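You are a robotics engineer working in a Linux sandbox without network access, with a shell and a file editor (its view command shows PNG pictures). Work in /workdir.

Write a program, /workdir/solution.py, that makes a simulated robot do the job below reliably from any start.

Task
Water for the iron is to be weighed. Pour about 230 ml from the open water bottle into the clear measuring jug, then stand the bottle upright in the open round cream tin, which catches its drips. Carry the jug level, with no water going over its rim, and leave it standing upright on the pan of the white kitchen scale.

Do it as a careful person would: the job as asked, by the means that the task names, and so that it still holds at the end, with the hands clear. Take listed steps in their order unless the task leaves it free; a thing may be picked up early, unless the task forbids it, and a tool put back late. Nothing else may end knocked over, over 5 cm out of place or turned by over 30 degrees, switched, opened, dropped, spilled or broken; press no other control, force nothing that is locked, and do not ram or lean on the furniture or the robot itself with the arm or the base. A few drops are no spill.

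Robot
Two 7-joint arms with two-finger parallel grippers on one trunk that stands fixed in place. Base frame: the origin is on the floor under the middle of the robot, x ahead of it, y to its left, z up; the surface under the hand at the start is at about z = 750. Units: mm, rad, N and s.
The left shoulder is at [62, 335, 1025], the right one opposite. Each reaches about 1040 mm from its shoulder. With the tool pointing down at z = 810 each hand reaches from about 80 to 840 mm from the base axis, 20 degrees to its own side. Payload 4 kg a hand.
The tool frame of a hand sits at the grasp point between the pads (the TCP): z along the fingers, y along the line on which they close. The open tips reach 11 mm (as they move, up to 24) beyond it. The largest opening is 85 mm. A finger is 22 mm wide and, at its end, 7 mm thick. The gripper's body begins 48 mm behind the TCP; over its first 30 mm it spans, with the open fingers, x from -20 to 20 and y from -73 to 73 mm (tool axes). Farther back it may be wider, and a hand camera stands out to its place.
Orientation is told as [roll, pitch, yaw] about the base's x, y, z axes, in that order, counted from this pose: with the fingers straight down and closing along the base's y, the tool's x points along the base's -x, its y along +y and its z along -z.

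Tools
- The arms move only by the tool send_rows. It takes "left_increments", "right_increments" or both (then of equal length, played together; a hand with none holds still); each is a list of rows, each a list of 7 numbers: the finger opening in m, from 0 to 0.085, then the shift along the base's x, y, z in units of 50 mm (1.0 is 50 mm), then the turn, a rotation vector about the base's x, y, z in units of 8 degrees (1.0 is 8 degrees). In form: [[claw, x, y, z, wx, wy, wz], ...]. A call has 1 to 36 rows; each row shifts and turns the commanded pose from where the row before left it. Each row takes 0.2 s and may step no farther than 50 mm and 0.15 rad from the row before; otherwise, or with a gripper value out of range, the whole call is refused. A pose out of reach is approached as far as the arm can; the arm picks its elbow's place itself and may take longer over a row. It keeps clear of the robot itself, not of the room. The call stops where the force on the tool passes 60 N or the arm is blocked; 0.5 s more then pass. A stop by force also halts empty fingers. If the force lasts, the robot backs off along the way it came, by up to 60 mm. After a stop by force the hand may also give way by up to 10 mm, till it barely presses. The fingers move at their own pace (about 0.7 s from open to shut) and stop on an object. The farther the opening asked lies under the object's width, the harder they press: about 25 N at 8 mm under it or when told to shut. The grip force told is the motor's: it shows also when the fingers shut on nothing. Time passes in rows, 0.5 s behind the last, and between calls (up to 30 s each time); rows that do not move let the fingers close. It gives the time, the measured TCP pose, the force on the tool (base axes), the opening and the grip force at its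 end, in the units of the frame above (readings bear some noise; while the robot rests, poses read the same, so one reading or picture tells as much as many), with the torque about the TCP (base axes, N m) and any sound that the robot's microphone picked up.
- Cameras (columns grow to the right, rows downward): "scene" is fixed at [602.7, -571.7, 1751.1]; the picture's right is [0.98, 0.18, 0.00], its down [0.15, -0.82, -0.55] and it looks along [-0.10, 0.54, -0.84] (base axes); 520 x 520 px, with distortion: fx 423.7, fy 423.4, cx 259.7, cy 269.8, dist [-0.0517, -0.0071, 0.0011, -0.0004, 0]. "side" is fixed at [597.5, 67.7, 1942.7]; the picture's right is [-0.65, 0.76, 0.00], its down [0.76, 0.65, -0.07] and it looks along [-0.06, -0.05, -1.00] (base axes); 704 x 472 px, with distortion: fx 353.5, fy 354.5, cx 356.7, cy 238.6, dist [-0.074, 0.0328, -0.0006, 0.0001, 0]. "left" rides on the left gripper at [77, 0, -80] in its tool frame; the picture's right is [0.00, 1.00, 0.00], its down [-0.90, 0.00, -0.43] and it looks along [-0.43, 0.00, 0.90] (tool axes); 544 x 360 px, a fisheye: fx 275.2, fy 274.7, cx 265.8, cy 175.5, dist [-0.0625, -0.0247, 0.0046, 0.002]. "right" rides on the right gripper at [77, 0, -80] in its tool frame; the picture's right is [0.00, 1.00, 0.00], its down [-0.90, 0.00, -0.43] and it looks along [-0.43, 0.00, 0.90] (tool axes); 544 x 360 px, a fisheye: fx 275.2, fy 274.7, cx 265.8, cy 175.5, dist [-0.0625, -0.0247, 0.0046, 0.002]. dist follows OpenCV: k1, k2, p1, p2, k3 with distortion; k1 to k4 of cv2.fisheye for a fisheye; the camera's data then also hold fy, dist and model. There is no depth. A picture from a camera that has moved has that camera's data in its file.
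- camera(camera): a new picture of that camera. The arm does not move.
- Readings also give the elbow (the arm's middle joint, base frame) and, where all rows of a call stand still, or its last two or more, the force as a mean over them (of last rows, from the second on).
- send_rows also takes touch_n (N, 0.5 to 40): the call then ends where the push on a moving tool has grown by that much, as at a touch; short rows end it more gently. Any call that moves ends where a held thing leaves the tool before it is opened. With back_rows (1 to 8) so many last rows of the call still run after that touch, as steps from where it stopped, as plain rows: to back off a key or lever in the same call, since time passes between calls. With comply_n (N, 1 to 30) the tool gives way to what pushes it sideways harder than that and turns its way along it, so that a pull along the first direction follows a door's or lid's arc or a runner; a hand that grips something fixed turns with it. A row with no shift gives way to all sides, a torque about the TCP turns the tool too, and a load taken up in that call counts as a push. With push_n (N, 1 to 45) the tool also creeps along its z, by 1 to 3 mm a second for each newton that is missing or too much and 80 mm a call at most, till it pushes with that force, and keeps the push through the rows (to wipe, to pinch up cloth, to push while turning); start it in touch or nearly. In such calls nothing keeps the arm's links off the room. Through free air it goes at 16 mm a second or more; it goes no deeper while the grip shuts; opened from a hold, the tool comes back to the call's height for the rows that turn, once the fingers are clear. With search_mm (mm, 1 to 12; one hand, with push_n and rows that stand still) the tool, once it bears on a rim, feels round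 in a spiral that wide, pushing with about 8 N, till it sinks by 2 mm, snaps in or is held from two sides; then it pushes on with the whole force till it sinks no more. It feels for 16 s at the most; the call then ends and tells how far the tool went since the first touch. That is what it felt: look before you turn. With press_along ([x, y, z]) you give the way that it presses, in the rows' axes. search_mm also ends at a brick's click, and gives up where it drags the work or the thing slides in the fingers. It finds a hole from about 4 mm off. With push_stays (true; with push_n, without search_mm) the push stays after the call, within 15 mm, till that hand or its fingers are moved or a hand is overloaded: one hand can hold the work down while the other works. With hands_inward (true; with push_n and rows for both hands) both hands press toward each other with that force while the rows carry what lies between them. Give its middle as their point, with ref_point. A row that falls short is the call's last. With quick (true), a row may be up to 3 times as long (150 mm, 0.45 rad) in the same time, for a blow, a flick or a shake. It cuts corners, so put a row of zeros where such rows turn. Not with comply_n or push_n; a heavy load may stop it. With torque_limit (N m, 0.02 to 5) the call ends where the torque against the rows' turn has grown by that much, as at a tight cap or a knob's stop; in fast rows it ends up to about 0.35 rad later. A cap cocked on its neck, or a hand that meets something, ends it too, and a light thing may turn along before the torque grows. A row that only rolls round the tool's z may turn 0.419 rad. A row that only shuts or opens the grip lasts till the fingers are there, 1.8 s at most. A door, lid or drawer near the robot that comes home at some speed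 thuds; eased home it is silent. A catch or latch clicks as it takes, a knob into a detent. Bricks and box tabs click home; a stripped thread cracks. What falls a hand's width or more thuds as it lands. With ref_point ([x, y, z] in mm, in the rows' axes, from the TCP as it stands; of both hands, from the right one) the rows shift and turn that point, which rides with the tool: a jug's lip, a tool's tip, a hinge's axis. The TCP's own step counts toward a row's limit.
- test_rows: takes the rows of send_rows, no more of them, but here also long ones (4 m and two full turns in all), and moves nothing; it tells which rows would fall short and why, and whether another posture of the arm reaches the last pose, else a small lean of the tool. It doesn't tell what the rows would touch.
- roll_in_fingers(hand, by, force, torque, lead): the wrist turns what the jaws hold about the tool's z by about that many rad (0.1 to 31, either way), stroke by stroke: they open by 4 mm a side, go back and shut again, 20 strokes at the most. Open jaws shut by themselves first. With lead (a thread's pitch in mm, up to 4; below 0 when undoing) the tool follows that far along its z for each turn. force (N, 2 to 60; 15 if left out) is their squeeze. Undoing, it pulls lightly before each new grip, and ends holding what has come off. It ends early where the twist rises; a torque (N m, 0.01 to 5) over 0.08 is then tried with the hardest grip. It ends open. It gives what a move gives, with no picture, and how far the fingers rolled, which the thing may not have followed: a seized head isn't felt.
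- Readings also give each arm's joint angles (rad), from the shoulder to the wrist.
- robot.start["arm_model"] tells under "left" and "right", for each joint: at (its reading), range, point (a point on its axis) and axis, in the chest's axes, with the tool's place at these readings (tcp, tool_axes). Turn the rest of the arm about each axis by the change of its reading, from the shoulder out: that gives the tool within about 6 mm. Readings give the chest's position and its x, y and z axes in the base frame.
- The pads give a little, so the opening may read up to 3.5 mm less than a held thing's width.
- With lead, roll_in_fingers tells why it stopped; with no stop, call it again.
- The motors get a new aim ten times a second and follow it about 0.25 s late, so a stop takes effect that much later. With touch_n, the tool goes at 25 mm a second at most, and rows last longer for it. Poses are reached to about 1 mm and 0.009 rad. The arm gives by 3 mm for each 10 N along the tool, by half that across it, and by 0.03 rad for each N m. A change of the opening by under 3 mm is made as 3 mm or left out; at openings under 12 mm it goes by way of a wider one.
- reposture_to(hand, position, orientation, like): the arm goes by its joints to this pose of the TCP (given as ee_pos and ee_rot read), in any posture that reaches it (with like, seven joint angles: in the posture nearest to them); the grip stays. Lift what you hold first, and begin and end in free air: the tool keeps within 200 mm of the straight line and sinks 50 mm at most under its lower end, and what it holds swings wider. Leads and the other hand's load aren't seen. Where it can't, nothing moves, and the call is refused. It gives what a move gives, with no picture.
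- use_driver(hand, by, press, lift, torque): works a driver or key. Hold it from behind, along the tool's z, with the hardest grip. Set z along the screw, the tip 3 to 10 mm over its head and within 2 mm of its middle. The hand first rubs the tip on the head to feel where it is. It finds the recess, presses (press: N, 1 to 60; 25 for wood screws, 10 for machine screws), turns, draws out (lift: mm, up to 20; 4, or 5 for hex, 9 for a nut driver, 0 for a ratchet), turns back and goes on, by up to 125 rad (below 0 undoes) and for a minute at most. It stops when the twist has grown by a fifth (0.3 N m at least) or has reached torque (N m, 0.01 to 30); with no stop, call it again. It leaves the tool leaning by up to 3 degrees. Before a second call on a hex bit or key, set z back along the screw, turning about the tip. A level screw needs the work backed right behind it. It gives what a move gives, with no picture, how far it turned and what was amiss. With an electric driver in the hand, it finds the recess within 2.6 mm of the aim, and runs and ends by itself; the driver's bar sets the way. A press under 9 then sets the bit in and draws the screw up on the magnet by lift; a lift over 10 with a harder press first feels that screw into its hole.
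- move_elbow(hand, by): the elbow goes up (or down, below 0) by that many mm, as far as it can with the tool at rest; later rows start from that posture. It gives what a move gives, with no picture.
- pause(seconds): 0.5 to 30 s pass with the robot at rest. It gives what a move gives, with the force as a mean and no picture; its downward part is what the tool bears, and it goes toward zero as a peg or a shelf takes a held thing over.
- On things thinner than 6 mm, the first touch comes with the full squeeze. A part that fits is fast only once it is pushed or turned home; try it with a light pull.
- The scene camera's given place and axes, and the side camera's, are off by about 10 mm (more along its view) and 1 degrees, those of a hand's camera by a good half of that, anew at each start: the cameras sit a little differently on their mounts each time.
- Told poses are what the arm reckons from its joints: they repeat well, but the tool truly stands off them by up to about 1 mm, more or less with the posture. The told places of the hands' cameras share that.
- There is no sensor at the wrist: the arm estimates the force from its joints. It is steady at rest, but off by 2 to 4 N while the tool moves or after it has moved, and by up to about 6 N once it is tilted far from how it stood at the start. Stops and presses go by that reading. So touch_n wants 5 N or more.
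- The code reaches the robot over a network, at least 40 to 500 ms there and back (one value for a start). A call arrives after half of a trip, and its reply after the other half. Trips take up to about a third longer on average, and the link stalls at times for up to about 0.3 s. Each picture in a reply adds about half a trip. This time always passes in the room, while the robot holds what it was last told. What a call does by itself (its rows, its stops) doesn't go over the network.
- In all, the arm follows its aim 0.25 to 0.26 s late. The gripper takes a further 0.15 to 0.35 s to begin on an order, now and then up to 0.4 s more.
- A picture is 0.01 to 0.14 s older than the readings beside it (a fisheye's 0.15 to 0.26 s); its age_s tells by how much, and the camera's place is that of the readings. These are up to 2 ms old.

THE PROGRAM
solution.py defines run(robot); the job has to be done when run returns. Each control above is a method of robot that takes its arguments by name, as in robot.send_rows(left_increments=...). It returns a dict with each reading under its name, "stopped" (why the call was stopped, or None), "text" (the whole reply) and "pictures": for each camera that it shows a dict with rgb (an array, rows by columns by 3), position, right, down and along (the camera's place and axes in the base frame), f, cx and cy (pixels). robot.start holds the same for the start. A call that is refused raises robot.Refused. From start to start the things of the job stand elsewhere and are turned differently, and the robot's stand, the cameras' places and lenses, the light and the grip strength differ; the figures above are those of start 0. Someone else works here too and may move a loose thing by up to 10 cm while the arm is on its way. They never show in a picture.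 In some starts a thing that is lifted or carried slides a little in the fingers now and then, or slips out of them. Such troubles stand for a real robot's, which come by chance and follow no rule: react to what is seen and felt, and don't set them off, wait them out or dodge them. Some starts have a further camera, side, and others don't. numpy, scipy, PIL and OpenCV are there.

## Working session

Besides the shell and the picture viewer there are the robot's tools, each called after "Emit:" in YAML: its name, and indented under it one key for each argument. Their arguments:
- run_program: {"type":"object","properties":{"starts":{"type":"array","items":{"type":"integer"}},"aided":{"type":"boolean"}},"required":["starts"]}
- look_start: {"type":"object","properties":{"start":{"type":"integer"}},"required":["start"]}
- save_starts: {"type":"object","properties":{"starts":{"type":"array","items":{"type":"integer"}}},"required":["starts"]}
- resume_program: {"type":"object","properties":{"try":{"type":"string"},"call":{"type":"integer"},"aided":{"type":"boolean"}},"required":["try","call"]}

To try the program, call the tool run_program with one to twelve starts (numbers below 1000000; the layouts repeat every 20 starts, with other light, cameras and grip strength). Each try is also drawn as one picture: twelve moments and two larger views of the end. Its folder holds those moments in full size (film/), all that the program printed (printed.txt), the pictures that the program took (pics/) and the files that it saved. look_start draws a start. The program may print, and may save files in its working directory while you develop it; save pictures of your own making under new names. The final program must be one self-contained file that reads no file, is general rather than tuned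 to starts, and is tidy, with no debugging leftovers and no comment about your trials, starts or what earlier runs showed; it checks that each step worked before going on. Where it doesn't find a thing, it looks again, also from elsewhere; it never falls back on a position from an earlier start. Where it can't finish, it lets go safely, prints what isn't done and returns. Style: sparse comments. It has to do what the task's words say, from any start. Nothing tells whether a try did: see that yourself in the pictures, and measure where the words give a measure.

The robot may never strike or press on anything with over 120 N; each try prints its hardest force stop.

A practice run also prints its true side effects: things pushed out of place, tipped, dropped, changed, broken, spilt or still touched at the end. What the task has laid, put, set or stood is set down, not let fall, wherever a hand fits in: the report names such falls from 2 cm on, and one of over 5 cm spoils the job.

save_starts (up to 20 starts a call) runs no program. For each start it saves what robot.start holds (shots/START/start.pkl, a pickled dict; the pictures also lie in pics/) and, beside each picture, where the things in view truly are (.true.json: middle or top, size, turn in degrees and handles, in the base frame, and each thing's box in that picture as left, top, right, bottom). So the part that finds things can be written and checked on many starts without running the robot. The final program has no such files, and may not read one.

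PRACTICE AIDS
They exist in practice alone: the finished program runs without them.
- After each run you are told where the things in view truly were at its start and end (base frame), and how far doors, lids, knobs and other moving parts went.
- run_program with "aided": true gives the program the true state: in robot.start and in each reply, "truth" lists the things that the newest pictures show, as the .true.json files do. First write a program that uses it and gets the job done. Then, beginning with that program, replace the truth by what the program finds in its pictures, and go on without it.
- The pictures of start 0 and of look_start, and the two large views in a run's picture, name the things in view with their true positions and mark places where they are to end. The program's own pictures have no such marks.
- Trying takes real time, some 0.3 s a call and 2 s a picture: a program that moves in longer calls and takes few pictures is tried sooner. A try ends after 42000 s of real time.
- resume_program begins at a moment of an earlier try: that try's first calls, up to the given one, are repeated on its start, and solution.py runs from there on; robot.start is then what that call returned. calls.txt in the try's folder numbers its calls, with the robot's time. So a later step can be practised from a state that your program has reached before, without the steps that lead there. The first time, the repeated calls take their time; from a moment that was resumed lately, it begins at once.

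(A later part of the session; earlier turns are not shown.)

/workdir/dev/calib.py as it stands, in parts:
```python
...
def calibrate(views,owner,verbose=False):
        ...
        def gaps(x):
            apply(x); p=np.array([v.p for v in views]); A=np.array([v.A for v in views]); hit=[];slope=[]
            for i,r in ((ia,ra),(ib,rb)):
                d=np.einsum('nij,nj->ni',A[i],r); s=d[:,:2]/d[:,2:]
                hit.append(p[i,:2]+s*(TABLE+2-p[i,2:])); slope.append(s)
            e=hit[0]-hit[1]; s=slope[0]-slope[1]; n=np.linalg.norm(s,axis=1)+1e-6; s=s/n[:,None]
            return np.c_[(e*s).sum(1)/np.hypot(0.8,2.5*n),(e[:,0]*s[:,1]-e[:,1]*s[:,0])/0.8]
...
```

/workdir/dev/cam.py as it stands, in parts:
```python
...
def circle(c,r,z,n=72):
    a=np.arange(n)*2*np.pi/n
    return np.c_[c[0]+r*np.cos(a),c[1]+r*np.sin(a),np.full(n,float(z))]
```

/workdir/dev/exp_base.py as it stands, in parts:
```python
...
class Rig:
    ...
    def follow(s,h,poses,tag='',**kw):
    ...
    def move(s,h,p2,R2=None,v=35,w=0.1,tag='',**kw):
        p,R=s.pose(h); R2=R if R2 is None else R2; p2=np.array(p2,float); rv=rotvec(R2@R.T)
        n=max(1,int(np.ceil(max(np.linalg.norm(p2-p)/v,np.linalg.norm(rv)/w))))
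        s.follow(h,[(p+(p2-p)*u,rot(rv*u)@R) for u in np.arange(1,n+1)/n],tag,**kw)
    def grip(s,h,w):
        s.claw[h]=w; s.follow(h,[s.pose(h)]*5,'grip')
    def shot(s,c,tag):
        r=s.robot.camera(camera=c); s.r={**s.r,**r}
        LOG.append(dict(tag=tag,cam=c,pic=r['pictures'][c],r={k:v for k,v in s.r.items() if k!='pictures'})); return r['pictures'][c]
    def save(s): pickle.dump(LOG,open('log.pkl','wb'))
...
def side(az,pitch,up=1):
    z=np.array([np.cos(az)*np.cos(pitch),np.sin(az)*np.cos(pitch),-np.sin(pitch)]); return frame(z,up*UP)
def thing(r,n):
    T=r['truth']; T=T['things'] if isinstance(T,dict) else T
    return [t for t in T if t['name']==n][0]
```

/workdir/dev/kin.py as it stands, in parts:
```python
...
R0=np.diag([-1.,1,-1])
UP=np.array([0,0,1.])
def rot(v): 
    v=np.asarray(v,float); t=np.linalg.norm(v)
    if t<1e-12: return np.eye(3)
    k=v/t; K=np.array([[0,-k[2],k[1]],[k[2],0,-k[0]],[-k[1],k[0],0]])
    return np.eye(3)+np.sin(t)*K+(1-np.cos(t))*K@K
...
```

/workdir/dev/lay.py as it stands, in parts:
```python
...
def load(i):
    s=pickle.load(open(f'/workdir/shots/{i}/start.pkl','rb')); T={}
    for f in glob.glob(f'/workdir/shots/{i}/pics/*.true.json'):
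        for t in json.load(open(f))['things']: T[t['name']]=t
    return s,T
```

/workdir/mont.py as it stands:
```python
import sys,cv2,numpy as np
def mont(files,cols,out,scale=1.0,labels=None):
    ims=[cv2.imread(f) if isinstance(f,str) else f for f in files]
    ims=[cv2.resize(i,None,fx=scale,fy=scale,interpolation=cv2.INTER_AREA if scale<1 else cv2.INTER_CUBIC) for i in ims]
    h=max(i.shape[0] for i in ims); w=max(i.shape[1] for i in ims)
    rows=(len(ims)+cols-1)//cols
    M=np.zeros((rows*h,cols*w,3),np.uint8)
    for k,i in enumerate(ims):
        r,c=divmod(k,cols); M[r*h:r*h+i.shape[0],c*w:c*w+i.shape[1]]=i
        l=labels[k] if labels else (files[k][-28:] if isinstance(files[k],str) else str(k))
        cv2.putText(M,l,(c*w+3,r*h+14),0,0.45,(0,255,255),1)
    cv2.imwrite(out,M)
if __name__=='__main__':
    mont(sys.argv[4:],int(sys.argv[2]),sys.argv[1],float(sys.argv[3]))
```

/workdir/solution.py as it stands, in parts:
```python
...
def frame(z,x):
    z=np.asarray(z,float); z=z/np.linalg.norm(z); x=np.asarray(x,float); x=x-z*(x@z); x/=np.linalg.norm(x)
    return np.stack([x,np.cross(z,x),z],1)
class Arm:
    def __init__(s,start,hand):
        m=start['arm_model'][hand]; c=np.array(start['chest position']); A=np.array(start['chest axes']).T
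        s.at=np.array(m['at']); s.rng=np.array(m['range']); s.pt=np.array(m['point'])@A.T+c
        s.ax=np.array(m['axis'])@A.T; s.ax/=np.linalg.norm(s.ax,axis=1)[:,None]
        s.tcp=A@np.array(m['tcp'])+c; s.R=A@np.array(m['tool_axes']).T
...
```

View /workdir/v/a.png

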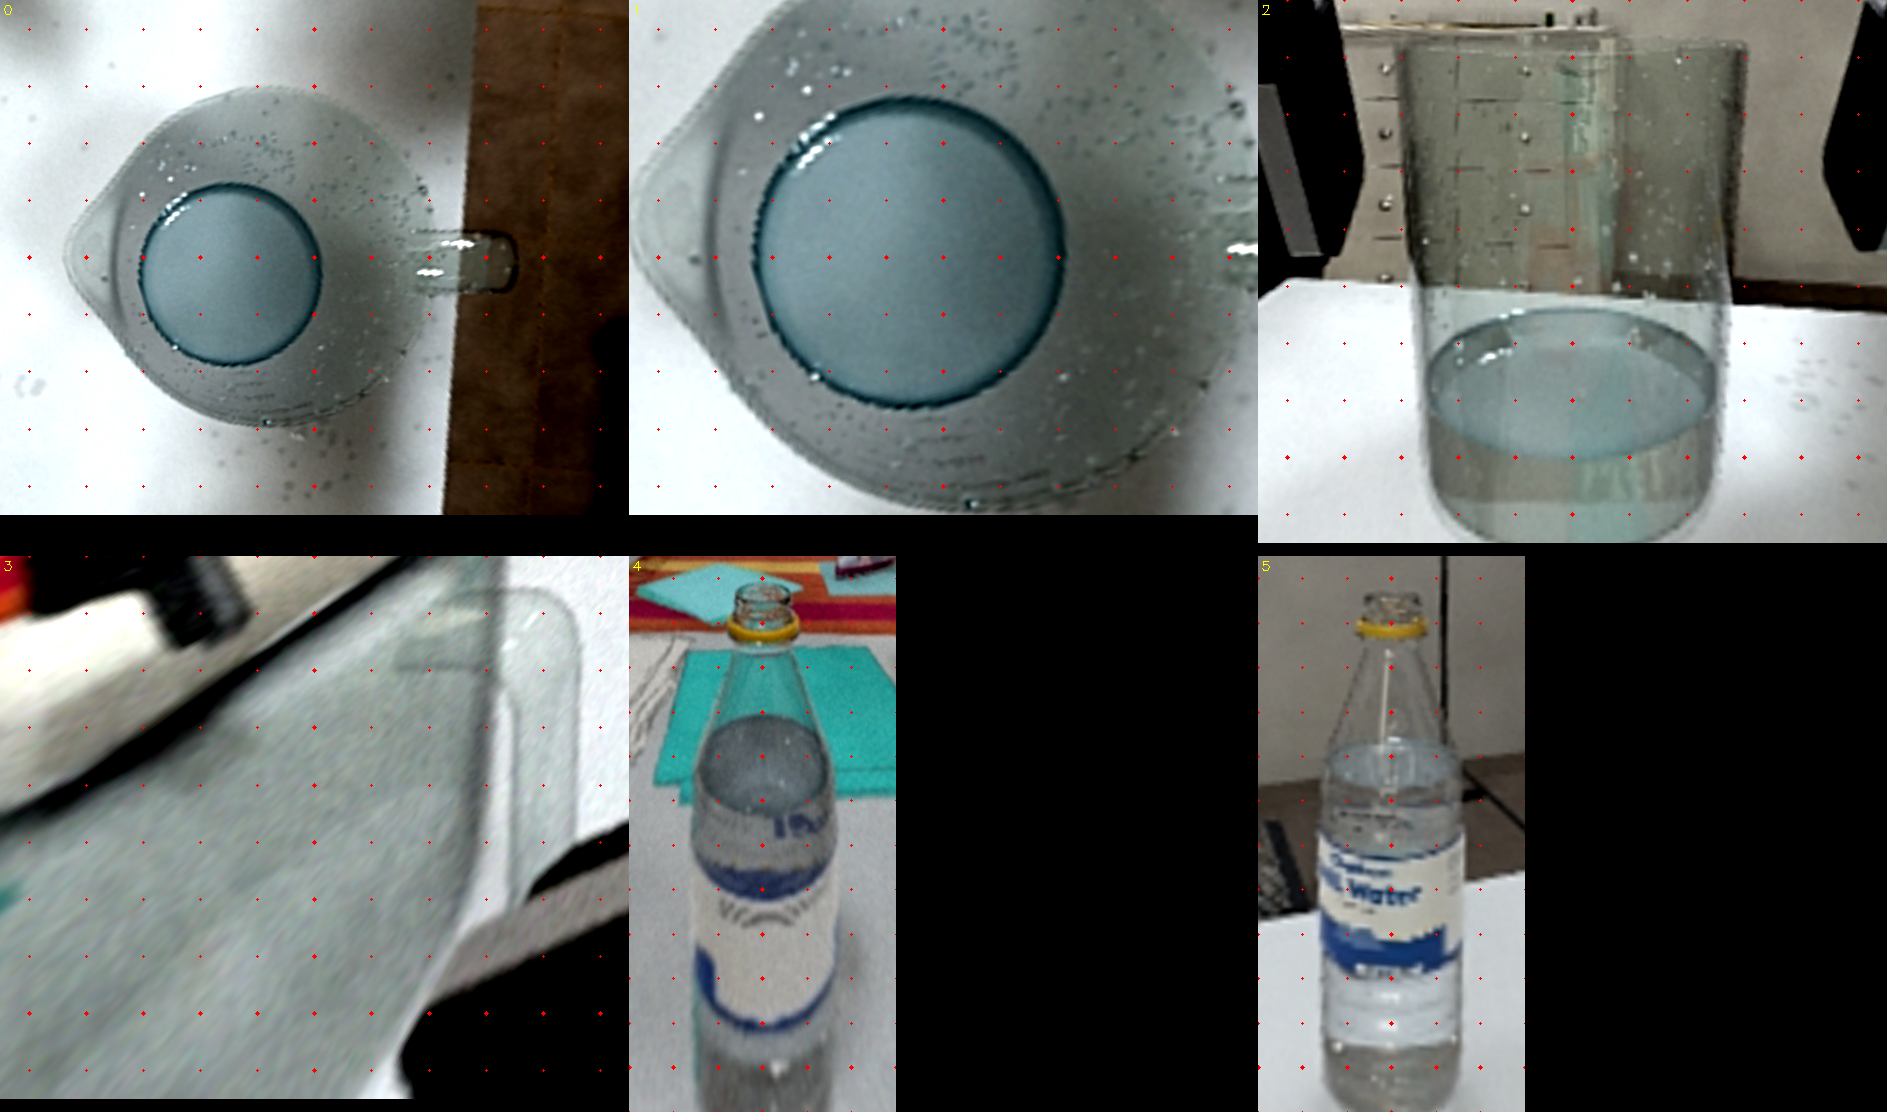

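```bash
cd /workdir/dev
sed -n 20,30p ../runs/004_start0/calls.txt
cat > e4.py <<'E'
def down(yaw,lean=0.):
    return rot(UP*yaw)@rot([0,-lean,0])@R0
def run(robot):
    g=Rig(robot); rad=np.radians; g.claw['left']=0.053
    def u(a): return np.array([np.cos(a),np.sin(a),0])
    try:
        j=np.array([437.,125,0])-17*u(rad(94))
        ap=rad(-105); d=u(ap); m=np.cross(d,UP); Ru=side(ap,rad(22))
        def pose(th):
            Q=rot(d*rad(th)); lip=Q@(UP*98+m*12)
            zl=np.interp(th,[0,45,70,80,90],[1060,1000,940,925,915]); back=np.interp(th,[0,45,60],[130,40,BACK])
            return np.r_[j[:2],zl]-m*back-lip,Q@Ru
        g.move('left',*pose(0),v=15,w=0.05); g.shot('right','p0')
        g.follow('left',[pose(x) for x in np.linspace(2,72,35)]); g.shot('right','p72')
        g.follow('left',[pose(x) for x in np.linspace(73,86,14)]); g.shot('right','p86')
        for k in range(7):
            robot.pause(seconds=.5 if k<3 else 2); g.shot('right',f'h{k}')
            if k==0: g.shot('left','l0')
        g.follow('left',[pose(x) for x in np.linspace(84,76,5)]); g.shot('right','b0')
        for k in range(3): robot.pause(seconds=1); g.shot('right',f'b{k+1}')
        g.follow('left',[pose(x) for x in np.linspace(78,89,12)]); g.shot('right','p89')
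        for k in range(5):
            robot.pause(seconds=.5 if k<3 else 2); g.shot('right',f'i{k}')
        g.follow('left',[pose(x) for x in np.linspace(87,0,30)]); g.shot('right','pend')
        g.move('left',[700,300,1000],side(rad(-80),rad(22)),v=20,w=0.06)
        g.move('right',g.pose('right')[0]+[0,0,150]); g.move('right',[400,60,1000],down(rad(200),rad(-15))); g.shot('right','top')
        e=u(rad(4)); R=rot(np.cross(UP,e)*rad(4.5))@down(rad(94)); g.claw['right']=.04; P=j+e*57.2+[0,0,875]
        g.move('right',P-R[:,2]*80,R); g.move('right',P,v=10); g.grip('right',0.0)
        g.move('right',P+[0,0,50],v=6); g.shot('scene','lift'); print(thing(g.r,'measuring jug'))
        g.move('right',np.array([378,-170,925])+e*57,v=15); g.move('right',np.array([378,-170,900])+e*57,v=6)
        g.move('right',np.array([378,-170,885])+e*57,v=2,touch_n=5)
        g.grip('right',0.04); p,R=g.pose('right'); g.move('right',p-R[:,2]*80,v=15)
        g.move('right',[260,-170,960],down(rad(180))); g.shot('right','disp')
    finally: g.save()
BACK=20
E
cat kin.py exp_base.py e4.py > ../solution.py
```

```text
20 32.7 s camera
21 38.9 s send_rows
22 39.0 s camera
23 39.3 s camera
24 40.8 s send_rows
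25 40.9 s camera
26 44.6 s pause
27 44.7 s camera
28 44.9 s camera
29 46.3 s send_rows
30 46.4 s camera
```

Emit:
resume_program:
  try: "004_start0"
  call: 20
  aided: true

```text
start 0: the program ran to its end; ended at 125 s after 59 calls; force stops 0; side effects: water bottle is still touched; picture: runs/006_start0/film.png
truly, at the start (base frame, mm): water bottle middle [627.0, 121.0, 856.0], turned -45.0 degrees; measuring jug middle [437.0, 125.0, 822.0], turned 94.0 degrees; button tin top [920.0, 148.0, 754.0], turned 33.0 degrees; kitchen scale pan top [378.0, -170.0, 768.0], turned -90.0 degrees; kitchen scale middle [360.0, -170.0, 759.0], turned -90.0 degrees; top dotted square middle [616.0, -143.0, 755.0], its own corners [[478.0, -56.0, 754.0], [510.0, -257.0, 755.0], [750.0, -232.0, 755.0], [729.0, -25.0, 753.0]], 100% lying open; dotted square middle [615.0, -137.0, 753.0], its own corners [[494.0, -35.0, 752.0], [513.0, -263.0, 754.0], [750.0, -238.0, 753.0], [703.0, -14.0, 752.0]], 100% lying open; dotted square middle [617.0, -145.0, 754.0], its own corners [[480.0, -57.0, 753.0], [510.0, -261.0, 754.0], [751.0, -237.0, 754.0], [728.0, -26.0, 752.0]], 100% lying open; dotted square middle [615.0, -138.0, 752.0], its own corners [[494.0, -34.0, 751.0], [517.0, -269.0, 752.0], [753.0, -238.0, 752.0], [698.0, -11.0, 751.0]], 100% lying open; dotted square middle [615.0, -134.0, 751.0], its own corners [[493.0, -30.0, 750.0], [516.0, -265.0, 751.0], [752.0, -233.0, 751.0], [701.0, -8.0, 750.0]], 100% lying open; dotted square middle [617.0, -147.0, 753.0], its own corners [[479.0, -55.0, 751.0], [510.0, -267.0, 753.0], [752.0, -241.0, 753.0], [728.0, -25.0, 751.0]], 100% lying open; dotted square middle [616.0, -148.0, 752.0],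 its own corners [[479.0, -57.0, 751.0], [508.0, -271.0, 752.0], [748.0, -240.0, 751.0], [727.0, -26.0, 751.0]], 100% lying open; dotted square middle [616.0, -147.0, 750.0], its own corners [[481.0, -54.0, 750.0], [506.0, -269.0, 750.0], [751.0, -242.0, 750.0], [726.0, -24.0, 750.0]], 100% lying open; kitchen scale tare button middle [274.0, -225.0, 769.0], slid to -0.0 (shut 0.0, open 2.0)
truly, at the end (base frame, mm): water bottle middle [700.0, 298.0, 991.0], turned -38.0 degrees; measuring jug middle [378.0, -154.0, 840.0], turned 95.0 degrees; button tin top [920.0, 148.0, 754.0], turned 33.0 degrees; kitchen scale pan top [378.0, -170.0, 768.0], turned -90.0 degrees; kitchen scale tare button middle [274.0, -225.0, 769.0], slid to -0.0 (shut 0.0, open 2.0); kitchen scale middle [360.0, -170.0, 759.0], turned -90.0 degrees; lid middle [670.0, 200.0, 756.0], turned -90.0 degrees; button tin middle [920.0, 148.0, 792.0], turned 33.0 degrees; dotted square middle [615.0, -137.0, 753.0], its own corners [[494.0, -35.0, 752.0], [513.0, -263.0, 754.0], [750.0, -238.0, 753.0], [703.0, -14.0, 752.0]], 100% lying open; top dotted square middle [616.0, -143.0, 755.0], its own corners [[478.0, -56.0, 754.0], [510.0, -257.0, 755.0], [750.0, -232.0, 755.0], [729.0, -25.0, 753.0]], 100% lying open; dotted square middle [616.0, -148.0, 752.0], its own corners [[479.0, -57.0, 751.0], [508.0, -271.0, 752.0], [748.0, -240.0, 751.0], [727.0, -26.0, 751.0]], 100% lying open; dotted square middle [615.0, -138.0, 752.0], its own corners [[494.0, -34.0, 751.0], [517.0, -269.0, 752.0], [753.0, -238.0, 752.0], [698.0, -11.0, 751.0]], 100% lying open; dotted square middle [617.0, -145.0, 754.0], its own corners [[480.0, -57.0, 753.0], [510.0, -261.0, 754.0], [751.0, -237.0, 754.0], [728.0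, -26.0, 752.0]], 100% lying open; dotted square middle [615.0, -134.0, 751.0], its own corners [[493.0, -30.0, 750.0], [516.0, -265.0, 751.0], [752.0, -233.0, 751.0], [701.0, -8.0, 750.0]], 100% lying open; dotted square middle [617.0, -147.0, 753.0], its own corners [[479.0, -55.0, 751.0], [510.0, -267.0, 753.0], [752.0, -241.0, 753.0], [728.0, -25.0, 751.0]], 100% lying open; dotted square middle [616.0, -147.0, 750.0], its own corners [[481.0, -54.0, 750.0], [506.0, -269.0, 750.0], [751.0, -242.0, 750.0], [726.0, -24.0, 750.0]], 100% lying open
truly, parts that move: kitchen scale tare button slides from 0 (shut) to 2 (open) mm: -0 at the start, -0 to -0 on the way, -0 at the end
58, -0.052, 1.126, 1.656] []
 left t 90.3 err [-0.2 -0.7 -0.9] [ 0.16  0.34 -0.07] F [-1.1, 0.3, 0.7] [0.24, 0.03, -0.19] w 57.2 10.9 q [-0.773, 1.278, -1.182, 0.967, -0.099, 1.265, 1.588] []
 right t 91.9 err [-0.7  1.  -0.1] [ 0.02 -0.1   0.4 ] F [0.5, -1.6, -0.4] [0.25, 0.04, 0.01] w 85.2 0.0 q [0.318, 0.407, -0.04, 1.553, -0.588, 1.147, -1.506] []
 right t 96.3 err [ 0.1 -0.3  0.3] [-0.16  0.11  0.17] F [1.0, -1.2, -2.0] [0.36, -0.04, 0.11] w 85.2 0.1 q [0.782, 0.396, -0.222, 1.559, 0.283, 1.002, -0.756] []
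 right t 100.9 err [-0.41 -0.67 -0.95] [-0.11 -0.1  -0.09] F [-0.2, -0.2, 0.5] [0.01, 0.02, -0.03] w 40.4 0.0 q [0.81, 0.897, 0.147, 0.754, -0.159, 1.56, -2.21] []
 right t 103.1 err [ 0.05  0.07 -0.1 ] [0. 0. 0.] F [-0.7, 0.6, 1.5] [-0.01, -0.04, 0.26] w 40.4 0.0 q [0.824, 0.934, 0.145, 0.935, -0.166, 1.344, -2.194] []
grip right t 105.5 err [-0.1  0.2 -0.1] [ 0.01 -0.11 -0.06] F [-0.5, -0.4, 1.9] [0.18, 0.04, 0.21] w 5.2 22.5 q [0.826, 0.932, 0.145, 0.939, -0.166, 1.34, -2.194] []
 right t 107.9 err [0.15 0.57 0.9 ] [-0.1  -0.29  0.  ] F [0.6, -0.6, -2.3] [0.14, -0.11, -0.13] w 5.2 23.2 q [0.813, 0.892, 0.119, 0.852, -0.134, 1.459, -2.22] []
{'name': 'measuring jug', 'centre': [438.0, 123.0, 873.0], 'size': [173.0, 120.0, 145.0], 'yaw': 95.0, 'tilt': 0, 'foot_top_z': [800.0, 946.0], 'handles': [[431.0, 203.0, 880.0]]}
 right t 112.7 err [ 0.14 -0.38  0.4 ] [-0.03  0.51 -0.06] F [1.5, 0.2, -3.0] [0.0, 0.26, 0.11] w 5.2 23.2 q [0.506, 0.419, 0.161, 1.747, -0.098, 1.059, -1.81] []
 right t 114.3 err [ 0.84  0.72 -0.5 ] [0.05 0.06 0.11] F [-0.3, -0.3, -2.5] [0.07, -0.11, 0.23] w 5.2 23.6 q [0.506, 0.457, 0.157, 1.78, -0.106, 0.988, -1.803] []
STOP stopped in row 7 (right hand): the force on the tool changed by as much as was asked; the commanded pose now lies on the row's line, as far along as the tool got
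 right t 116.3 err [0.64 0.72 7.8 ] [-0.06  0.11 -0.  ] F [-0.3, -0.5, -1.7] [0.12, -0.03, 0.14] w 5.2 23.3 q [0.504, 0.469, 0.157, 1.791, -0.11, 0.969, -1.798] []
grip right t 118.9 err [0.1 0.1 0. ] [ 0.09 -0.51  0.  ] F [-0.3, 0.7, -0.1] [-0.09, 0.06, 0.12] w 40.0 0.0 q [0.506, 0.464, 0.157, 1.798, -0.108, 0.958, -1.799] []
 right t 120.7 err [ 0.1  -0.34  0.31] [ 0.   -0.06  0.  ] F [0.6, -0.5, -0.5] [0.16, 0.14, -0.15] w 40.0 0.0 q [0.515, 0.372, 0.173, 1.648, -0.086, 1.199, -1.82] []
 right t 124.6 err [ 0.6 -0.3  0.2] [-0.12 -0.23 -0.21] F [0.4, -1.5, 1.8] [0.38, 0.19, -0.06] w 40.0 0.1 q [0.55, -0.009, -0.12, 2.173, 0.003, 0.976, -0.675] []
```

```bash
cd /workdir; python3 - <<'E'
import pickle,cv2,glob
from mont import mont
d=sorted(glob.glob('runs/*'))[-1]
L={l['tag']:l for l in pickle.load(open(d+'/log.pkl','rb'))}
tags=['p86','h0','h1','h2','h4','h6','b1','p89','i1','pend']
ims=[L[t]['pic']['rgb'][::-1,::-1,::-1][0:250,190:370].copy() for t in tags]
mont(ims,10,'v/c.png',1.0,tags)
mont([L[t]['pic']['rgb'][:,:,::-1].copy() for t in ['l0','top','disp']],3,'v/d.png',1.0)
mont(['v/c.png','v/d.png'],1,'v/a.png',1.0,['',''])
E
```

```text
(no output)
```

View /workdir/v/a.png

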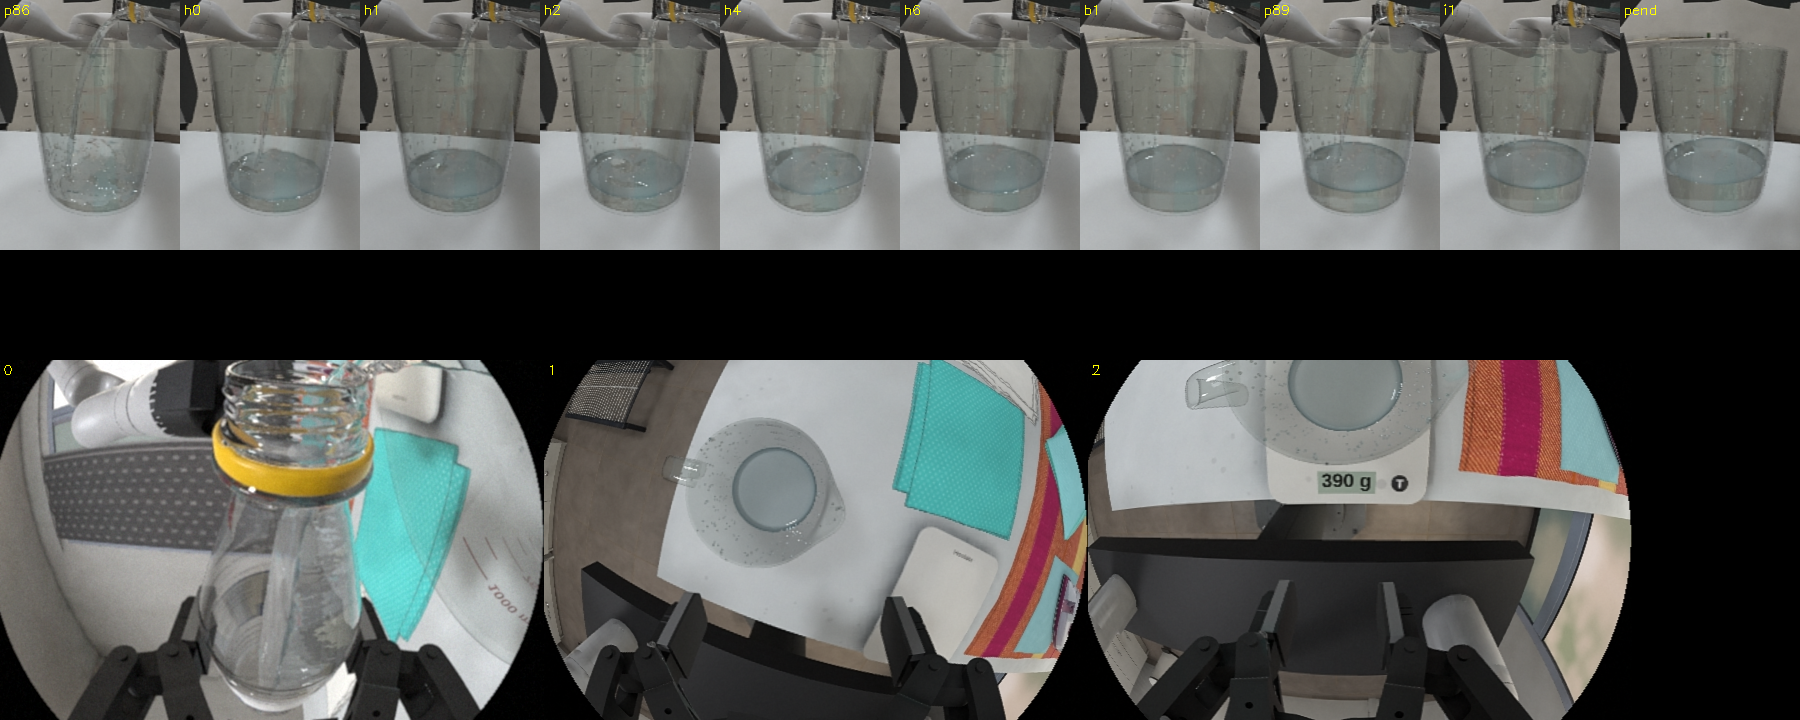

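```bash
cd /workdir/dev
mkdir -p src; cat > src/10_geo.py <<'E'
"""Pour 230 ml from the bottle into the jug, stand the bottle in the tin, put the jug on the scale.

The left hand handles the bottle. The right hand watches the water level, then carries the jug.
Lengths are in mm, in the base frame.
"""
import cv2
import numpy as np
from scipy.optimize import least_squares, minimize
from scipy.spatial.transform import Rotation

TARGET_ML = 230.0
TABLE = 750.0
UP = np.array([0.0, 0.0, 1.0])
POINT_DOWN = np.diag([-1.0, 1.0, -1.0])
CAMERA_IN_TOOL = np.array([77.0, 0.0, -80.0])
OPEN = 85.0
rad = np.radians
norm = np.linalg.norm


class Trouble(Exception):
    pass


# Geometry

def rot(v):
    return cv2.Rodrigues(np.asarray(v, float))[0]


def rotvec(R):
    return Rotation.from_matrix(R).as_rotvec()


def heading(a):
    return np.stack([np.cos(a), np.sin(a), np.zeros_like(a, dtype=float)], -1)


def bearing(v):
    return float(np.arctan2(v[1], v[0]))


def wrap(a):
    return (a + np.pi) % (2 * np.pi) - np.pi


def at(xy, z):
    return np.array([xy[0], xy[1], z], float)


def downward(yaw, lean=0.0):
    """Fingers down, then leant toward `yaw`; the camera looks toward `yaw`."""
    return rot(UP * yaw) @ rot([0, -lean, 0]) @ POINT_DOWN


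def sideways(yaw, dip):
    """Fingers toward `yaw` and `dip` under the level, with the camera on top."""
    return downward(yaw + np.pi, dip - np.pi / 2)


def viewpoint(target, yaw, tilt, distance):
    """The tool pose whose camera sees `target` clear of the fingers, `tilt` off the vertical."""
    R = downward(yaw, tilt - rad(17))
    sight = heading(yaw) * np.sin(tilt) - UP * np.cos(tilt)
    return np.asarray(target, float) - distance * sight - R @ CAMERA_IN_TOOL, R


def between(a, b, step, turn, ease=False):
    """Poses from a (left out) to b, at most `step` mm and `turn` rad apart."""
    shift, spin = b[0] - a[0], rotvec(b[1] @ a[1].T)
    n = max(1, int(np.ceil(max(norm(shift) / step, norm(spin) / turn) * (1.6 if ease else 1))))
    u = np.arange(1, n + 1) / n
    if ease:
        u = (1 - np.cos(np.pi * u)) / 2
    return [(a[0] + shift * k, rot(spin * k) @ a[1]) for k in u]


class Arm:
    """Kinematics of one arm, used to choose postures that leave room in every joint."""

    def __init__(self, start, hand):
        model = start['arm_model'][hand]
        chest, axes = np.array(start['chest position']), np.array(start['chest axes'])
        self.rest = np.array(model['at'])
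        self.low, self.high = np.array(model['range']).T
        self.points = np.array(model['point']) @ axes + chest
        self.axes = np.array(model['axis']) @ axes
        self.tcp = np.array(model['tcp']) @ axes + chest
        self.tool = (np.array(model['tool_axes']) @ axes).T

    def forward(self, q):
        R, t, points, axes = np.eye(3), np.zeros(3), [], []
        for point, axis, angle in zip(self.points, self.axes, q - self.rest):
            points.append(R @ point + t)
            axes.append(R @ axis)
            turn = rot(axis * angle)
            t, R = t + R @ (point - turn @ point), R @ turn
        return R @ self.tcp + t, R @ self.tool, np.array(points), np.array(axes)

    def solve(self, pose, q, steps=40):
        """Joint angles for a pose, starting from q; None if they aren't found."""
        middle, half = (self.low + self.high) / 2, (self.high - self.low) / 2
        for i in range(steps):
            p, R, points, axes = self.forward(q)
            error = np.r_[(pose[0] - p) / 300, rotvec(pose[1] @ R.T)]
            settling = i < steps / 2
            if not settling and norm(error) < 3e-3:
                return q
            J = np.vstack([np.cross(axes, p - points).T / 300, axes.T])
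            inverse = J.T @ np.linalg.inv(J @ J.T + 1e-3 * np.eye(6))
            dq = inverse @ error
            if settling:
                dq -= 0.15 * (np.eye(7) - inverse @ J) @ ((q - middle) / half) ** 5
            q = np.clip(q + dq * min(1, 0.3 / max(np.abs(dq).max(), 1e-9)), self.low + 0.05, self.high - 0.05)
        return None

    def room(self, q):
        return float(np.minimum(q - self.low, self.high - q).min())

    def posture(self, pose, now):
        """A roomy posture for a pose, with the elbow up and the wrist not flipped."""
        swing = -bearing(pose[0] - 310 * pose[1][:, 2] - self.points[1])
        found = []
        for twist in (-1.0, 0.0, 1.0):
            for roll in (-2.0, 0.0, 2.0):
                q = self.solve(pose, np.array([swing, 0.7, 0.0, 1.5, twist, 0.9, roll]))
                if q is not None and abs(q[4]) < 2.0:
                    elbow = self.forward(q)[2][3, 2]
                    found.append((min(self.room(q), 0.6) + elbow / 600 - 0.02 * np.abs(q - now).sum(), q))
        return max(found, key=lambda f: f[0])[1] if found else None

E
cat > src/20_view.py <<'E'

# Cameras

class View:
    """One picture with its camera. `mount` corrects the camera's told place (shift, turn)."""

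    def __init__(self, picture, mount=None):
        self.rgb = np.ascontiguousarray(picture['rgb'])
        self.told_place = np.array(picture['position'], float)
        u, _, v = np.linalg.svd(np.array([picture['right'], picture['down'], picture['along']], float).T)
        self.told_axes = u @ v
        self.focal = np.array([picture['f'], picture.get('fy', picture['f'])], float)
        self.centre = np.array([picture['cx'], picture['cy']], float)
        self.fisheye = picture.get('model') == 'fisheye'
        self.dist = np.r_[picture.get('dist', []), np.zeros(5)][:5]
        self.correct(np.zeros(6) if mount is None else mount)
        self.log = np.log(self.rgb.astype(np.float32) + 20)
        self.clear = self.unblocked()
        self.fields = {}

    def correct(self, mount):
        self.place = self.told_place + self.told_axes @ mount[:3]
        self.axes = self.told_axes @ rot(mount[3:])

    def unblocked(self):
        """The part of the picture that is neither the fisheye's border nor the open fingers."""
        if not self.fisheye:
            return np.ones(self.rgb.shape[:2], np.uint8)
        mask = np.zeros(self.rgb.shape[:2], np.uint8)
        cv2.circle(mask, tuple(int(c) for c in self.centre), int(0.93 * self.focal[0]), 1, -1)
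        half = np.array([[.3, .55], [.22, .4], [.25, .12], [.47, .12], [.72, .32], [2, .35], [2, 2]])
        outline = np.vstack([half, half[::-1] * [-1, 1]])
        cv2.fillPoly(mask, [np.int32(outline * self.focal + self.centre)], 0)
        mask[:2] = mask[-2:] = 0
        return mask

    def project(self, points):
        c, k = (points - self.place) @ self.axes, self.dist
        if self.fisheye:
            r = np.hypot(c[..., 0], c[..., 1]) + 1e-9
            t = np.minimum(np.arctan2(r, c[..., 2]), 1.5)
            s = t * t
            d = c[..., :2] * (t * (1 + s * (k[0] + s * (k[1] + s * (k[2] + s * k[3])))) / r)[..., None]
        else:
            x, y = (np.clip(c[..., i] / np.maximum(c[..., 2], 1e-3), -1.6, 1.6) for i in (0, 1))
            s = x * x + y * y
            g = 1 + s * (k[0] + s * (k[1] + s * k[4]))
            d = np.stack([x * g + 2 * k[2] * x * y + k[3] * (s + 2 * x * x),
                          y * g + 2 * k[3] * x * y + k[2] * (s + 2 * y * y)], -1)
        return d * self.focal + self.centre

    def sample(self, image, points):
        return pick(image, self.project(points))

    def edges(self, blur):
        """Edge strength and direction (as a doubled angle), evened out for contrast."""
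        if blur not in self.fields:
            if 'tensor' not in self.fields:
                smooth = cv2.GaussianBlur(self.log.mean(2), (0, 0), 0.7)
                gx, gy = (cv2.Scharr(smooth, cv2.CV_32F, i, 1 - i, scale=1 / 32) for i in (1, 0))
                energy = gx * gx + gy * gy
                noise = np.percentile(energy[self.clear > 0], 25)
                level = cv2.GaussianBlur(energy, (0, 0), 2.5) + 8 * noise + 0.002 ** 2
                self.fields['tensor'] = np.dstack([gx * gx - gy * gy, 2 * gx * gy]) / level[..., None]
            self.fields[blur] = cv2.GaussianBlur(self.fields['tensor'], (0, 0), blur) * self.clear[..., None]
        return self.fields[blur]

    def support(self, points, tangents, blur=0.8):
        """For each point of a model's curve, how well an edge of the picture runs along it."""
        uv = self.project(points)
        d = self.project(points + tangents) - uv
        du, dv = d[..., 0], d[..., 1]
        field = pick(self.edges(blur), uv)
        return (field[..., 0] * (dv * dv - du * du) - field[..., 1] * 2 * du * dv) / (du * du + dv * dv + 1e-9)


def pick(image, uv):
    """The image's values at pixel places of any shape; zero outside it."""
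    flat = uv.reshape(-1, 2).astype(np.float32)
    padded = np.zeros((-(-len(flat) // 512) * 512, 2), np.float32)
    padded[:len(flat)] = flat
    values = cv2.remap(image, padded.reshape(-1, 512, 2), None, cv2.INTER_LINEAR)
    return values.reshape(len(padded), -1)[:len(flat)].reshape(uv.shape[:-1] + image.shape[2:])


def grid(box, step, z):
    x, y = np.meshgrid(np.arange(box[0], box[1] + 1e-6, step), np.arange(box[2], box[3] + 1e-6, step))
    return np.stack([x, y, np.full(x.shape, float(z))], -1)


def table_matches(views, reach):
    """Patches of the table top that are seen in two views: (view, view, ray, ray)."""
    step, half = 2.0, 11
    plane = grid((200, 1100, -700, 400), step, TABLE + 3)
    margin = half + reach
    maps = []
    for view in views:
        sight = plane - view.place
        distance = norm(sight, axis=-1)
        valid = (view.sample(view.clear, plane) > 0) & (-sight[..., 2] > 0.4 * distance) & (distance < 750)
        valid = cv2.erode(np.uint8(valid), np.ones((2 * half + 3,) * 2, np.uint8))
        valid[:margin] = valid[-margin:] = 0
        valid[:, :margin] = valid[:, -margin:] = 0
        maps.append((cv2.GaussianBlur(view.sample(view.log, plane), (0, 0), 1.0), valid))
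    matches = []
    for a, (image, valid) in enumerate(maps):
        corner = cv2.cornerMinEigenVal(image.mean(2), 15) + cv2.cornerMinEigenVal(image[..., 0], 15)
        for y, x in np.argwhere((corner == cv2.dilate(corner, np.ones((13, 13)))) & (valid > 0) & (corner > 2e-5)):
            patch = image[y - half:y + half + 1, x - half:x + half + 1]
            for b, (other, other_valid) in enumerate(maps):
                if b == a or not other_valid[y, x]:
                    continue
                window = other[y - margin:y + margin + 1, x - margin:x + margin + 1]
                peak = sharp_peak(cv2.matchTemplate(window, patch, cv2.TM_CCOEFF_NORMED))
                if peak is not None:
                    twin = plane[y, x] + step * np.r_[peak - reach, 0]
                    matches.append((a, b, (plane[y, x] - views[a].place) @ views[a].axes,
                                    (twin - views[b].place) @ views[b].axes))
    return matches


def sharp_peak(score):
    i, j = np.unravel_index(score.argmax(), score.shape)
    if score[i, j] < 0.88 or not (0 < i < score.shape[0] - 1 and 0 < j < score.shape[1] - 1):
        return None
    w = score[i - 1:i + 2, j - 1:j + 2].astype(float)
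    cross = (w[0, 2] + w[2, 0] - w[2, 2] - w[0, 0]) / 4
    curve = np.array([[2 * w[1, 1] - w[1, 0] - w[1, 2], cross], [cross, 2 * w[1, 1] - w[0, 1] - w[2, 1]]])
    if np.linalg.eigvalsh(curve)[0] < 0.004:
        return None
    shift = np.linalg.solve(curve, [(w[1, 2] - w[1, 0]) / 2, (w[2, 1] - w[0, 1]) / 2])
    return np.array([j, i]) + shift if np.abs(shift).max() <= 1 else None


def calibrate(shots):
    """How the hand cameras sit on their mounts, from (hand, view) pairs that show the table."""
    views = [view for _, view in shots]
    spread = np.tile([5, 5, 5, .008, .008, .008], 2)

    def mounts(x):
        found = dict(zip(('left', 'right'), (x[:12] * spread).reshape(2, 6)))
        for hand, view in shots:
            view.correct(found[hand])
        return found

    def gaps(x):
        mounts(x)
        places, axes = np.array([v.place for v in views]), np.array([v.axes for v in views])
        hits, slopes = [], []
        for index, rays in ((first, first_rays), (second, second_rays)):
            d = np.einsum('nij,nj->ni', axes[index], rays)
            slopes.append(d[:, :2] / d[:, 2:])
            hits.append(places[index, :2] + slopes[-1] * (TABLE + 3 + 2 * x[12] - places[index, 2:]))
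        e, parallax = hits[0] - hits[1], slopes[0] - slopes[1]
        size = norm(parallax, axis=1) + 1e-6
        along = (e * parallax).sum(1) / size
        across = (e[:, 0] * parallax[:, 1] - e[:, 1] * parallax[:, 0]) / size
        return np.c_[along / np.hypot(0.8, 2.5 * size), across / 0.8]

    x = np.zeros(13)
    for reach, widths in ((14, (8, 4, 2)), (7, (1.5, 1.0))):
        matches = table_matches(views, reach)
        if len(matches) < 40:
            return None
        first, second, first_rays, second_rays = (np.array(column) for column in zip(*matches))
        for width in np.repeat(widths, 3):
            e = (gaps(x) / width) ** 2
            weight = 0.5 / (1 + np.c_[e.sum(1), e[:, 1] + np.minimum(0.1 * e[:, 0], 1)])
            x = least_squares(lambda v: np.r_[(gaps(v) * weight).ravel(), v], x, max_nfev=4).x
    return mounts(x) if (norm(gaps(x), axis=1) < 1.5).sum() >= 40 else None

E
cat > src/50_rig.py <<'E'

# Robot

class Rig:
    """The robot's calls in terms of poses (TCP place, tool axes), with its newest readings."""

    def __init__(self, robot):
        self.robot = robot
        self.state = dict(robot.start)
        self.arms = {hand: Arm(robot.start, hand) for hand in ('left', 'right')}
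        self.opening = {'left': OPEN, 'right': OPEN}
        self.mounts = {}

    def call(self, control, **arguments):
        reply = getattr(self.robot, control)(**arguments)
        self.state.update(reply)
        return reply

    def pose(self, hand):
        R = Rotation.from_euler('xyz', self.state[hand + '_ee_rot']).as_matrix() @ POINT_DOWN
        return np.array(self.state[hand + '_ee_pos'], float), R

    def width(self, hand):
        return self.state[hand + '_grip_width']

    def squeeze(self, hand):
        return self.state[hand + '_grip_force']

    def look(self, camera):
        return View(self.call('camera', camera=camera)['pictures'][camera], self.mounts.get(camera))

    def wait(self, seconds):
        self.call('pause', seconds=float(max(seconds, 0.5)))

    def rows(self, hand, poses):
        rows, (p, R) = [], self.pose(hand)
        for q, S in poses:
            row = np.r_[self.opening[hand] / 1000, (q - p) / 50, rotvec(S @ R.T) / rad(8)]
            rows.append([float(v) for v in row])
            p, R = q, S
        return rows

    def is_at(self, hand, pose, mm=5.0):
        p, R = self.pose(hand)
        return norm(p - pose[0]) < mm and norm(rotvec(R @ pose[1].T)) < mm / 150

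    def reaches(self, hand, poses):
        """Whether the arm can run through these poses from where it stands."""
        try:
            reply = self.robot.test_rows(**{hand + '_increments': self.rows(hand, poses)})
        except self.robot.Refused:
            return False
        print('TEST', {k: v for k, v in reply.items() if k != 'truth'})
        return 'short' not in reply['text'].replace('no row falls short', '')

    def play(self, hand, poses, **options):
        """Run through the poses; returns why the arm stopped early, if it did."""
        rows = self.rows(hand, poses)
        for i in range(0, len(rows), 36):
            stopped = self.call('send_rows', **{hand + '_increments': rows[i:i + 36]}, **options)['stopped']
            if stopped:
                return stopped
        return None

    def move(self, hand, pose, step=40.0, turn=0.13, ease=False):
        stopped = self.play(hand, between(self.pose(hand), pose, step, turn, ease))
        return not stopped and self.is_at(hand, pose)

    def shift(self, hand, by, step=30.0):
        p, R = self.pose(hand)
        return self.move(hand, (p + by, R), step)

    def grip(self, hand, opening):
        self.opening[hand] = float(np.clip(opening, 0, OPEN))
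        self.play(hand, [self.pose(hand)] * 4)

    def reposture(self, hand, pose):
        q = self.arms[hand].posture(pose, np.array(self.state[hand + '_joint angles']))
        if q is None:
            return False
        angles = Rotation.from_matrix(pose[1] @ POINT_DOWN).as_euler('xyz')
        try:
            self.call('reposture_to', hand=hand, position=pose[0].tolist(), orientation=angles.tolist(),
                      like=q.tolist())
        except self.robot.Refused:
            return False
        return self.is_at(hand, pose)

    def travel(self, hand, pose):
        """Bring an empty hand to a pose; both ends have to be high over the table."""
        if self.reaches(hand, [pose]) and self.move(hand, pose):
            return True
        return self.reposture(hand, pose)

E
cat > devhook.py <<'E'


import pickle, time
np.set_printoptions(precision=2, suppress=True, linewidth=180)
LOG = []
_look, _call, _run = Rig.look, Rig.call, run
def _dev_look(self, camera):
    import sys
    reply = self.call('camera', camera=camera)
    pic = reply['pictures'][camera]
    f = sys._getframe(1); names = []
    while f and len(names) < 4: names.append(f.f_code.co_name); f = f.f_back
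    LOG.append(dict(tag='%d %s' % (len(LOG), '<'.join(n for n in names if n not in ('run', '<listcomp>', '<module>', '_run_code', '_run_module_as_main'))), cam=camera, pic=pic, mount=self.mounts.get(camera),
                    r={k: v for k, v in self.state.items() if k not in ('pictures', 'text', 'arm_model')}))
    return View(pic, self.mounts.get(camera))
CALLS = []
def _dev_call(self, control, **a):
    r = _call(self, control, **a)
    if control != 'camera':
        h = a.get('hand') or ('left' if 'left_increments' in a else 'right')
        CALLS.append('%5.1f %-12s %-5s p%s q%s el%s F%s w%s/%s %s %s' % (r['t'], control, h, r[h + '_ee_pos'], np.round(r[h + '_joint angles'], 2).tolist(), np.round(r[h + '_elbow']).tolist(), r[h + '_force'], r[h + '_grip_width'], r[h + '_grip_force'], r['stopped'] or '', ' | '.join(l for l in r['text'].split('\n') if not l.startswith(('left_', 'right_', 't:', 'chest', 'truth')) and 'allow a turn' not in l)[:300]))
    return r
Rig.look, Rig.call = _dev_look, _dev_call
def run(robot):
    try:
        _run(robot)
    finally:
        pickle.dump(LOG, open('log.pkl', 'wb')); pickle.dump({k: v for k, v in robot.start.items()}, open('start.pkl', 'wb'))
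        open('moves.txt', 'w').write('\n'.join(CALLS) + '\n')
E
cat > survey.py <<'E'

SURVEY = (('right', (420, -160), -10, 12, 380), ('left', (600, 110), 0, 12, 430), ('left', (820, 90), -55, 18, 430),
          ('left', (560, 20), -100, 38, 470), ('right', (540, -120), -90, 15, 390), ('right', (390, 90), -170, 8, 390),
          ('right', (420, 90), -250, 35, 430))
def run(robot):
    rig = Rig(robot); seen = set()
    for hand, xy, yaw, tilt, dist in SURVEY:
        pose = viewpoint(at(xy, TABLE + 50), rad(yaw), rad(tilt), dist)
        ok = rig.travel(hand, pose) if hand in seen else rig.reposture(hand, pose)
        seen.add(hand)
        if not ok: print('MISS', hand, xy)
        rig.look(hand)
    for c in robot.start['pictures']:
        if c in ('scene', 'side'): rig.look(c)
E
cat src/10_geo.py src/20_view.py src/50_rig.py survey.py devhook.py > ../solution.py
python3 - <<'E'
import sys,time; sys.path.insert(0,'/workdir'); sys.path.insert(0,'/workdir/dev')
from solution import *; from lay import load
s,_=load(0); A={h:Arm(s,h) for h in('left','right')}
for hand, xy, yaw, tilt, dist in SURVEY:
    pose = viewpoint(at(xy, TABLE + 50), rad(yaw), rad(tilt), dist); t=time.time()
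    print(hand,pose[0],A[hand].posture(pose,np.array(s[hand+'_joint angles'])),round(time.time()-t,2))
print(sideways(rad(-85),rad(22)))
E
```

```text
right [ 410.87 -158.39 1085.29] [ 0.09  0.27 -0.44  1.44  0.06  1.52  2.44] 0.07
left [ 580.33  110.   1134.2 ] None 0.08
left [ 788.74  134.64 1130.31] None 0.08
left [ 592.79  205.94 1123.27] [-0.1   0.63 -0.32  0.82 -0.18  1.72 -1.58] 0.05
right [ 540.    -93.22 1094.07] [ 0.39  0.55 -0.1   0.97  0.02  1.61  1.1 ] 0.05
right [ 380.88   88.39 1095.14] [ 0.76  0.47 -0.38  1.14  0.3   1.47 -0.94] 0.04
right [ 470.85  -49.72 1099.95] [ 0.11  0.46 -0.5   1.2  -0.09  1.47 -1.78] 0.05
[[ 0.03 -1.    0.08]
 [-0.37 -0.09 -0.92]
 [ 0.93  0.   -0.37]]
```

```bash
cd /workdir/dev; python3 - <<'E'
s=open('survey.py').read()
s=s.replace("('left', (600, 110), 0, 12, 430), ('left', (820, 90), -55, 18, 430)","('left', (540, 110), 0, 20, 400), ('left', (820, 100), -35, 38, 450)").replace("-100, 38, 470","-105, 35, 430")
open('survey.py','w').write(s)
E
cat src/10_geo.py src/20_view.py src/50_rig.py survey.py devhook.py > ../solution.py
python3 - <<'E'
import sys,time; sys.path.insert(0,'/workdir'); sys.path.insert(0,'/workdir/dev')
from solution import *; from lay import load
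s,_=load(0); A={h:Arm(s,h) for h in('left','right')}
for hand, xy, yaw, tilt, dist in SURVEY:
    pose = viewpoint(at(xy, TABLE + 50), rad(yaw), rad(tilt), dist); t=time.time()
    print(hand,pose[0],A[hand].posture(pose,np.array(s[hand+'_joint angles'])),round(time.time()-t,2))
E
```

```text
right [ 410.87 -158.39 1085.29] [ 0.09  0.27 -0.44  1.44  0.06  1.52  2.44] 0.06
left [ 484.27  110.   1100.02] [ 0.26  0.39 -0.38  1.23  0.17  1.51  2.53] 0.05
left [ 675.43  201.23 1107.51] [ 0.37  0.55  0.51  1.02 -0.49  1.34 -2.45] 0.06
left [ 598.48  163.62 1099.95] [ 0.02  0.67 -0.28  0.8  -0.14  1.7  -1.57] 0.05
right [ 540.    -93.22 1094.07] [ 0.39  0.55 -0.1   0.97  0.02  1.61  1.1 ] 0.05
right [ 380.88   88.39 1095.14] [ 0.76  0.47 -0.38  1.14  0.3   1.47 -0.94] 0.04
right [ 470.85  -49.72 1099.95] [ 0.11  0.46 -0.5   1.2  -0.09  1.47 -1.78] 0.05
```

```bash
cd /workdir/dev; python3 - <<'E'
s=open('survey.py').read()
a=s.index("SURVEY"); b=s.index("def run")
s=s[:a]+"""SURVEY = (('right', (420, -160), -10, 12, 380), ('left', (820, 130), 0, 38, 450), ('left', (520, 110), 50, 12, 400),
          ('left', (580, 40), 95, -30, 440), ('right', (540, -120), -90, 15, 390), ('right', (390, 80), -170, 8, 390),
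          ('right', (420, 90), -250, 35, 430))
"""+s[b:]
open('survey.py','w').write(s)
E
cat src/10_geo.py src/20_view.py src/50_rig.py survey.py devhook.py > ../solution.py
python3 - <<'E'
import sys,time; sys.path.insert(0,'/workdir'); sys.path.insert(0,'/workdir/dev')
from solution import *; from lay import load
s,_=load(0); A={h:Arm(s,h) for h in('left','right')}
for hand, xy, yaw, tilt, dist in SURVEY:
    pose = viewpoint(at(xy, TABLE + 50), rad(yaw), rad(tilt), dist); t=time.time()
    print(hand,pose[0],A[hand].posture(pose,np.array(s[hand+'_joint angles'])),round(time.time()-t,2))
E
```

```text
right [ 410.87 -158.39 1085.29] [ 0.09  0.27 -0.44  1.44  0.06  1.52  2.44] 0.06
left [ 643.51  130.   1107.51] [ 0.01  0.61 -0.82  1.06  0.67  1.36  2.43] 0.05
left [ 511.37   99.71 1104.85] [ 0.39  0.5  -0.05  1.02 -0.06  1.65  1.83] 0.06
left [ 561.35  253.19 1070.18] [-0.41  0.53 -0.18  1.4  -0.72  1.43  1.92] 0.05
right [ 540.    -93.22 1094.07] [ 0.39  0.55 -0.1   0.97  0.02  1.61  1.1 ] 0.05
right [ 380.88   78.39 1095.14] [ 0.78  0.44 -0.33  1.17  0.26  1.45 -0.91] 0.04
right [ 470.85  -49.72 1099.95] [ 0.11  0.46 -0.5   1.2  -0.09  1.47 -1.78] 0.05
```

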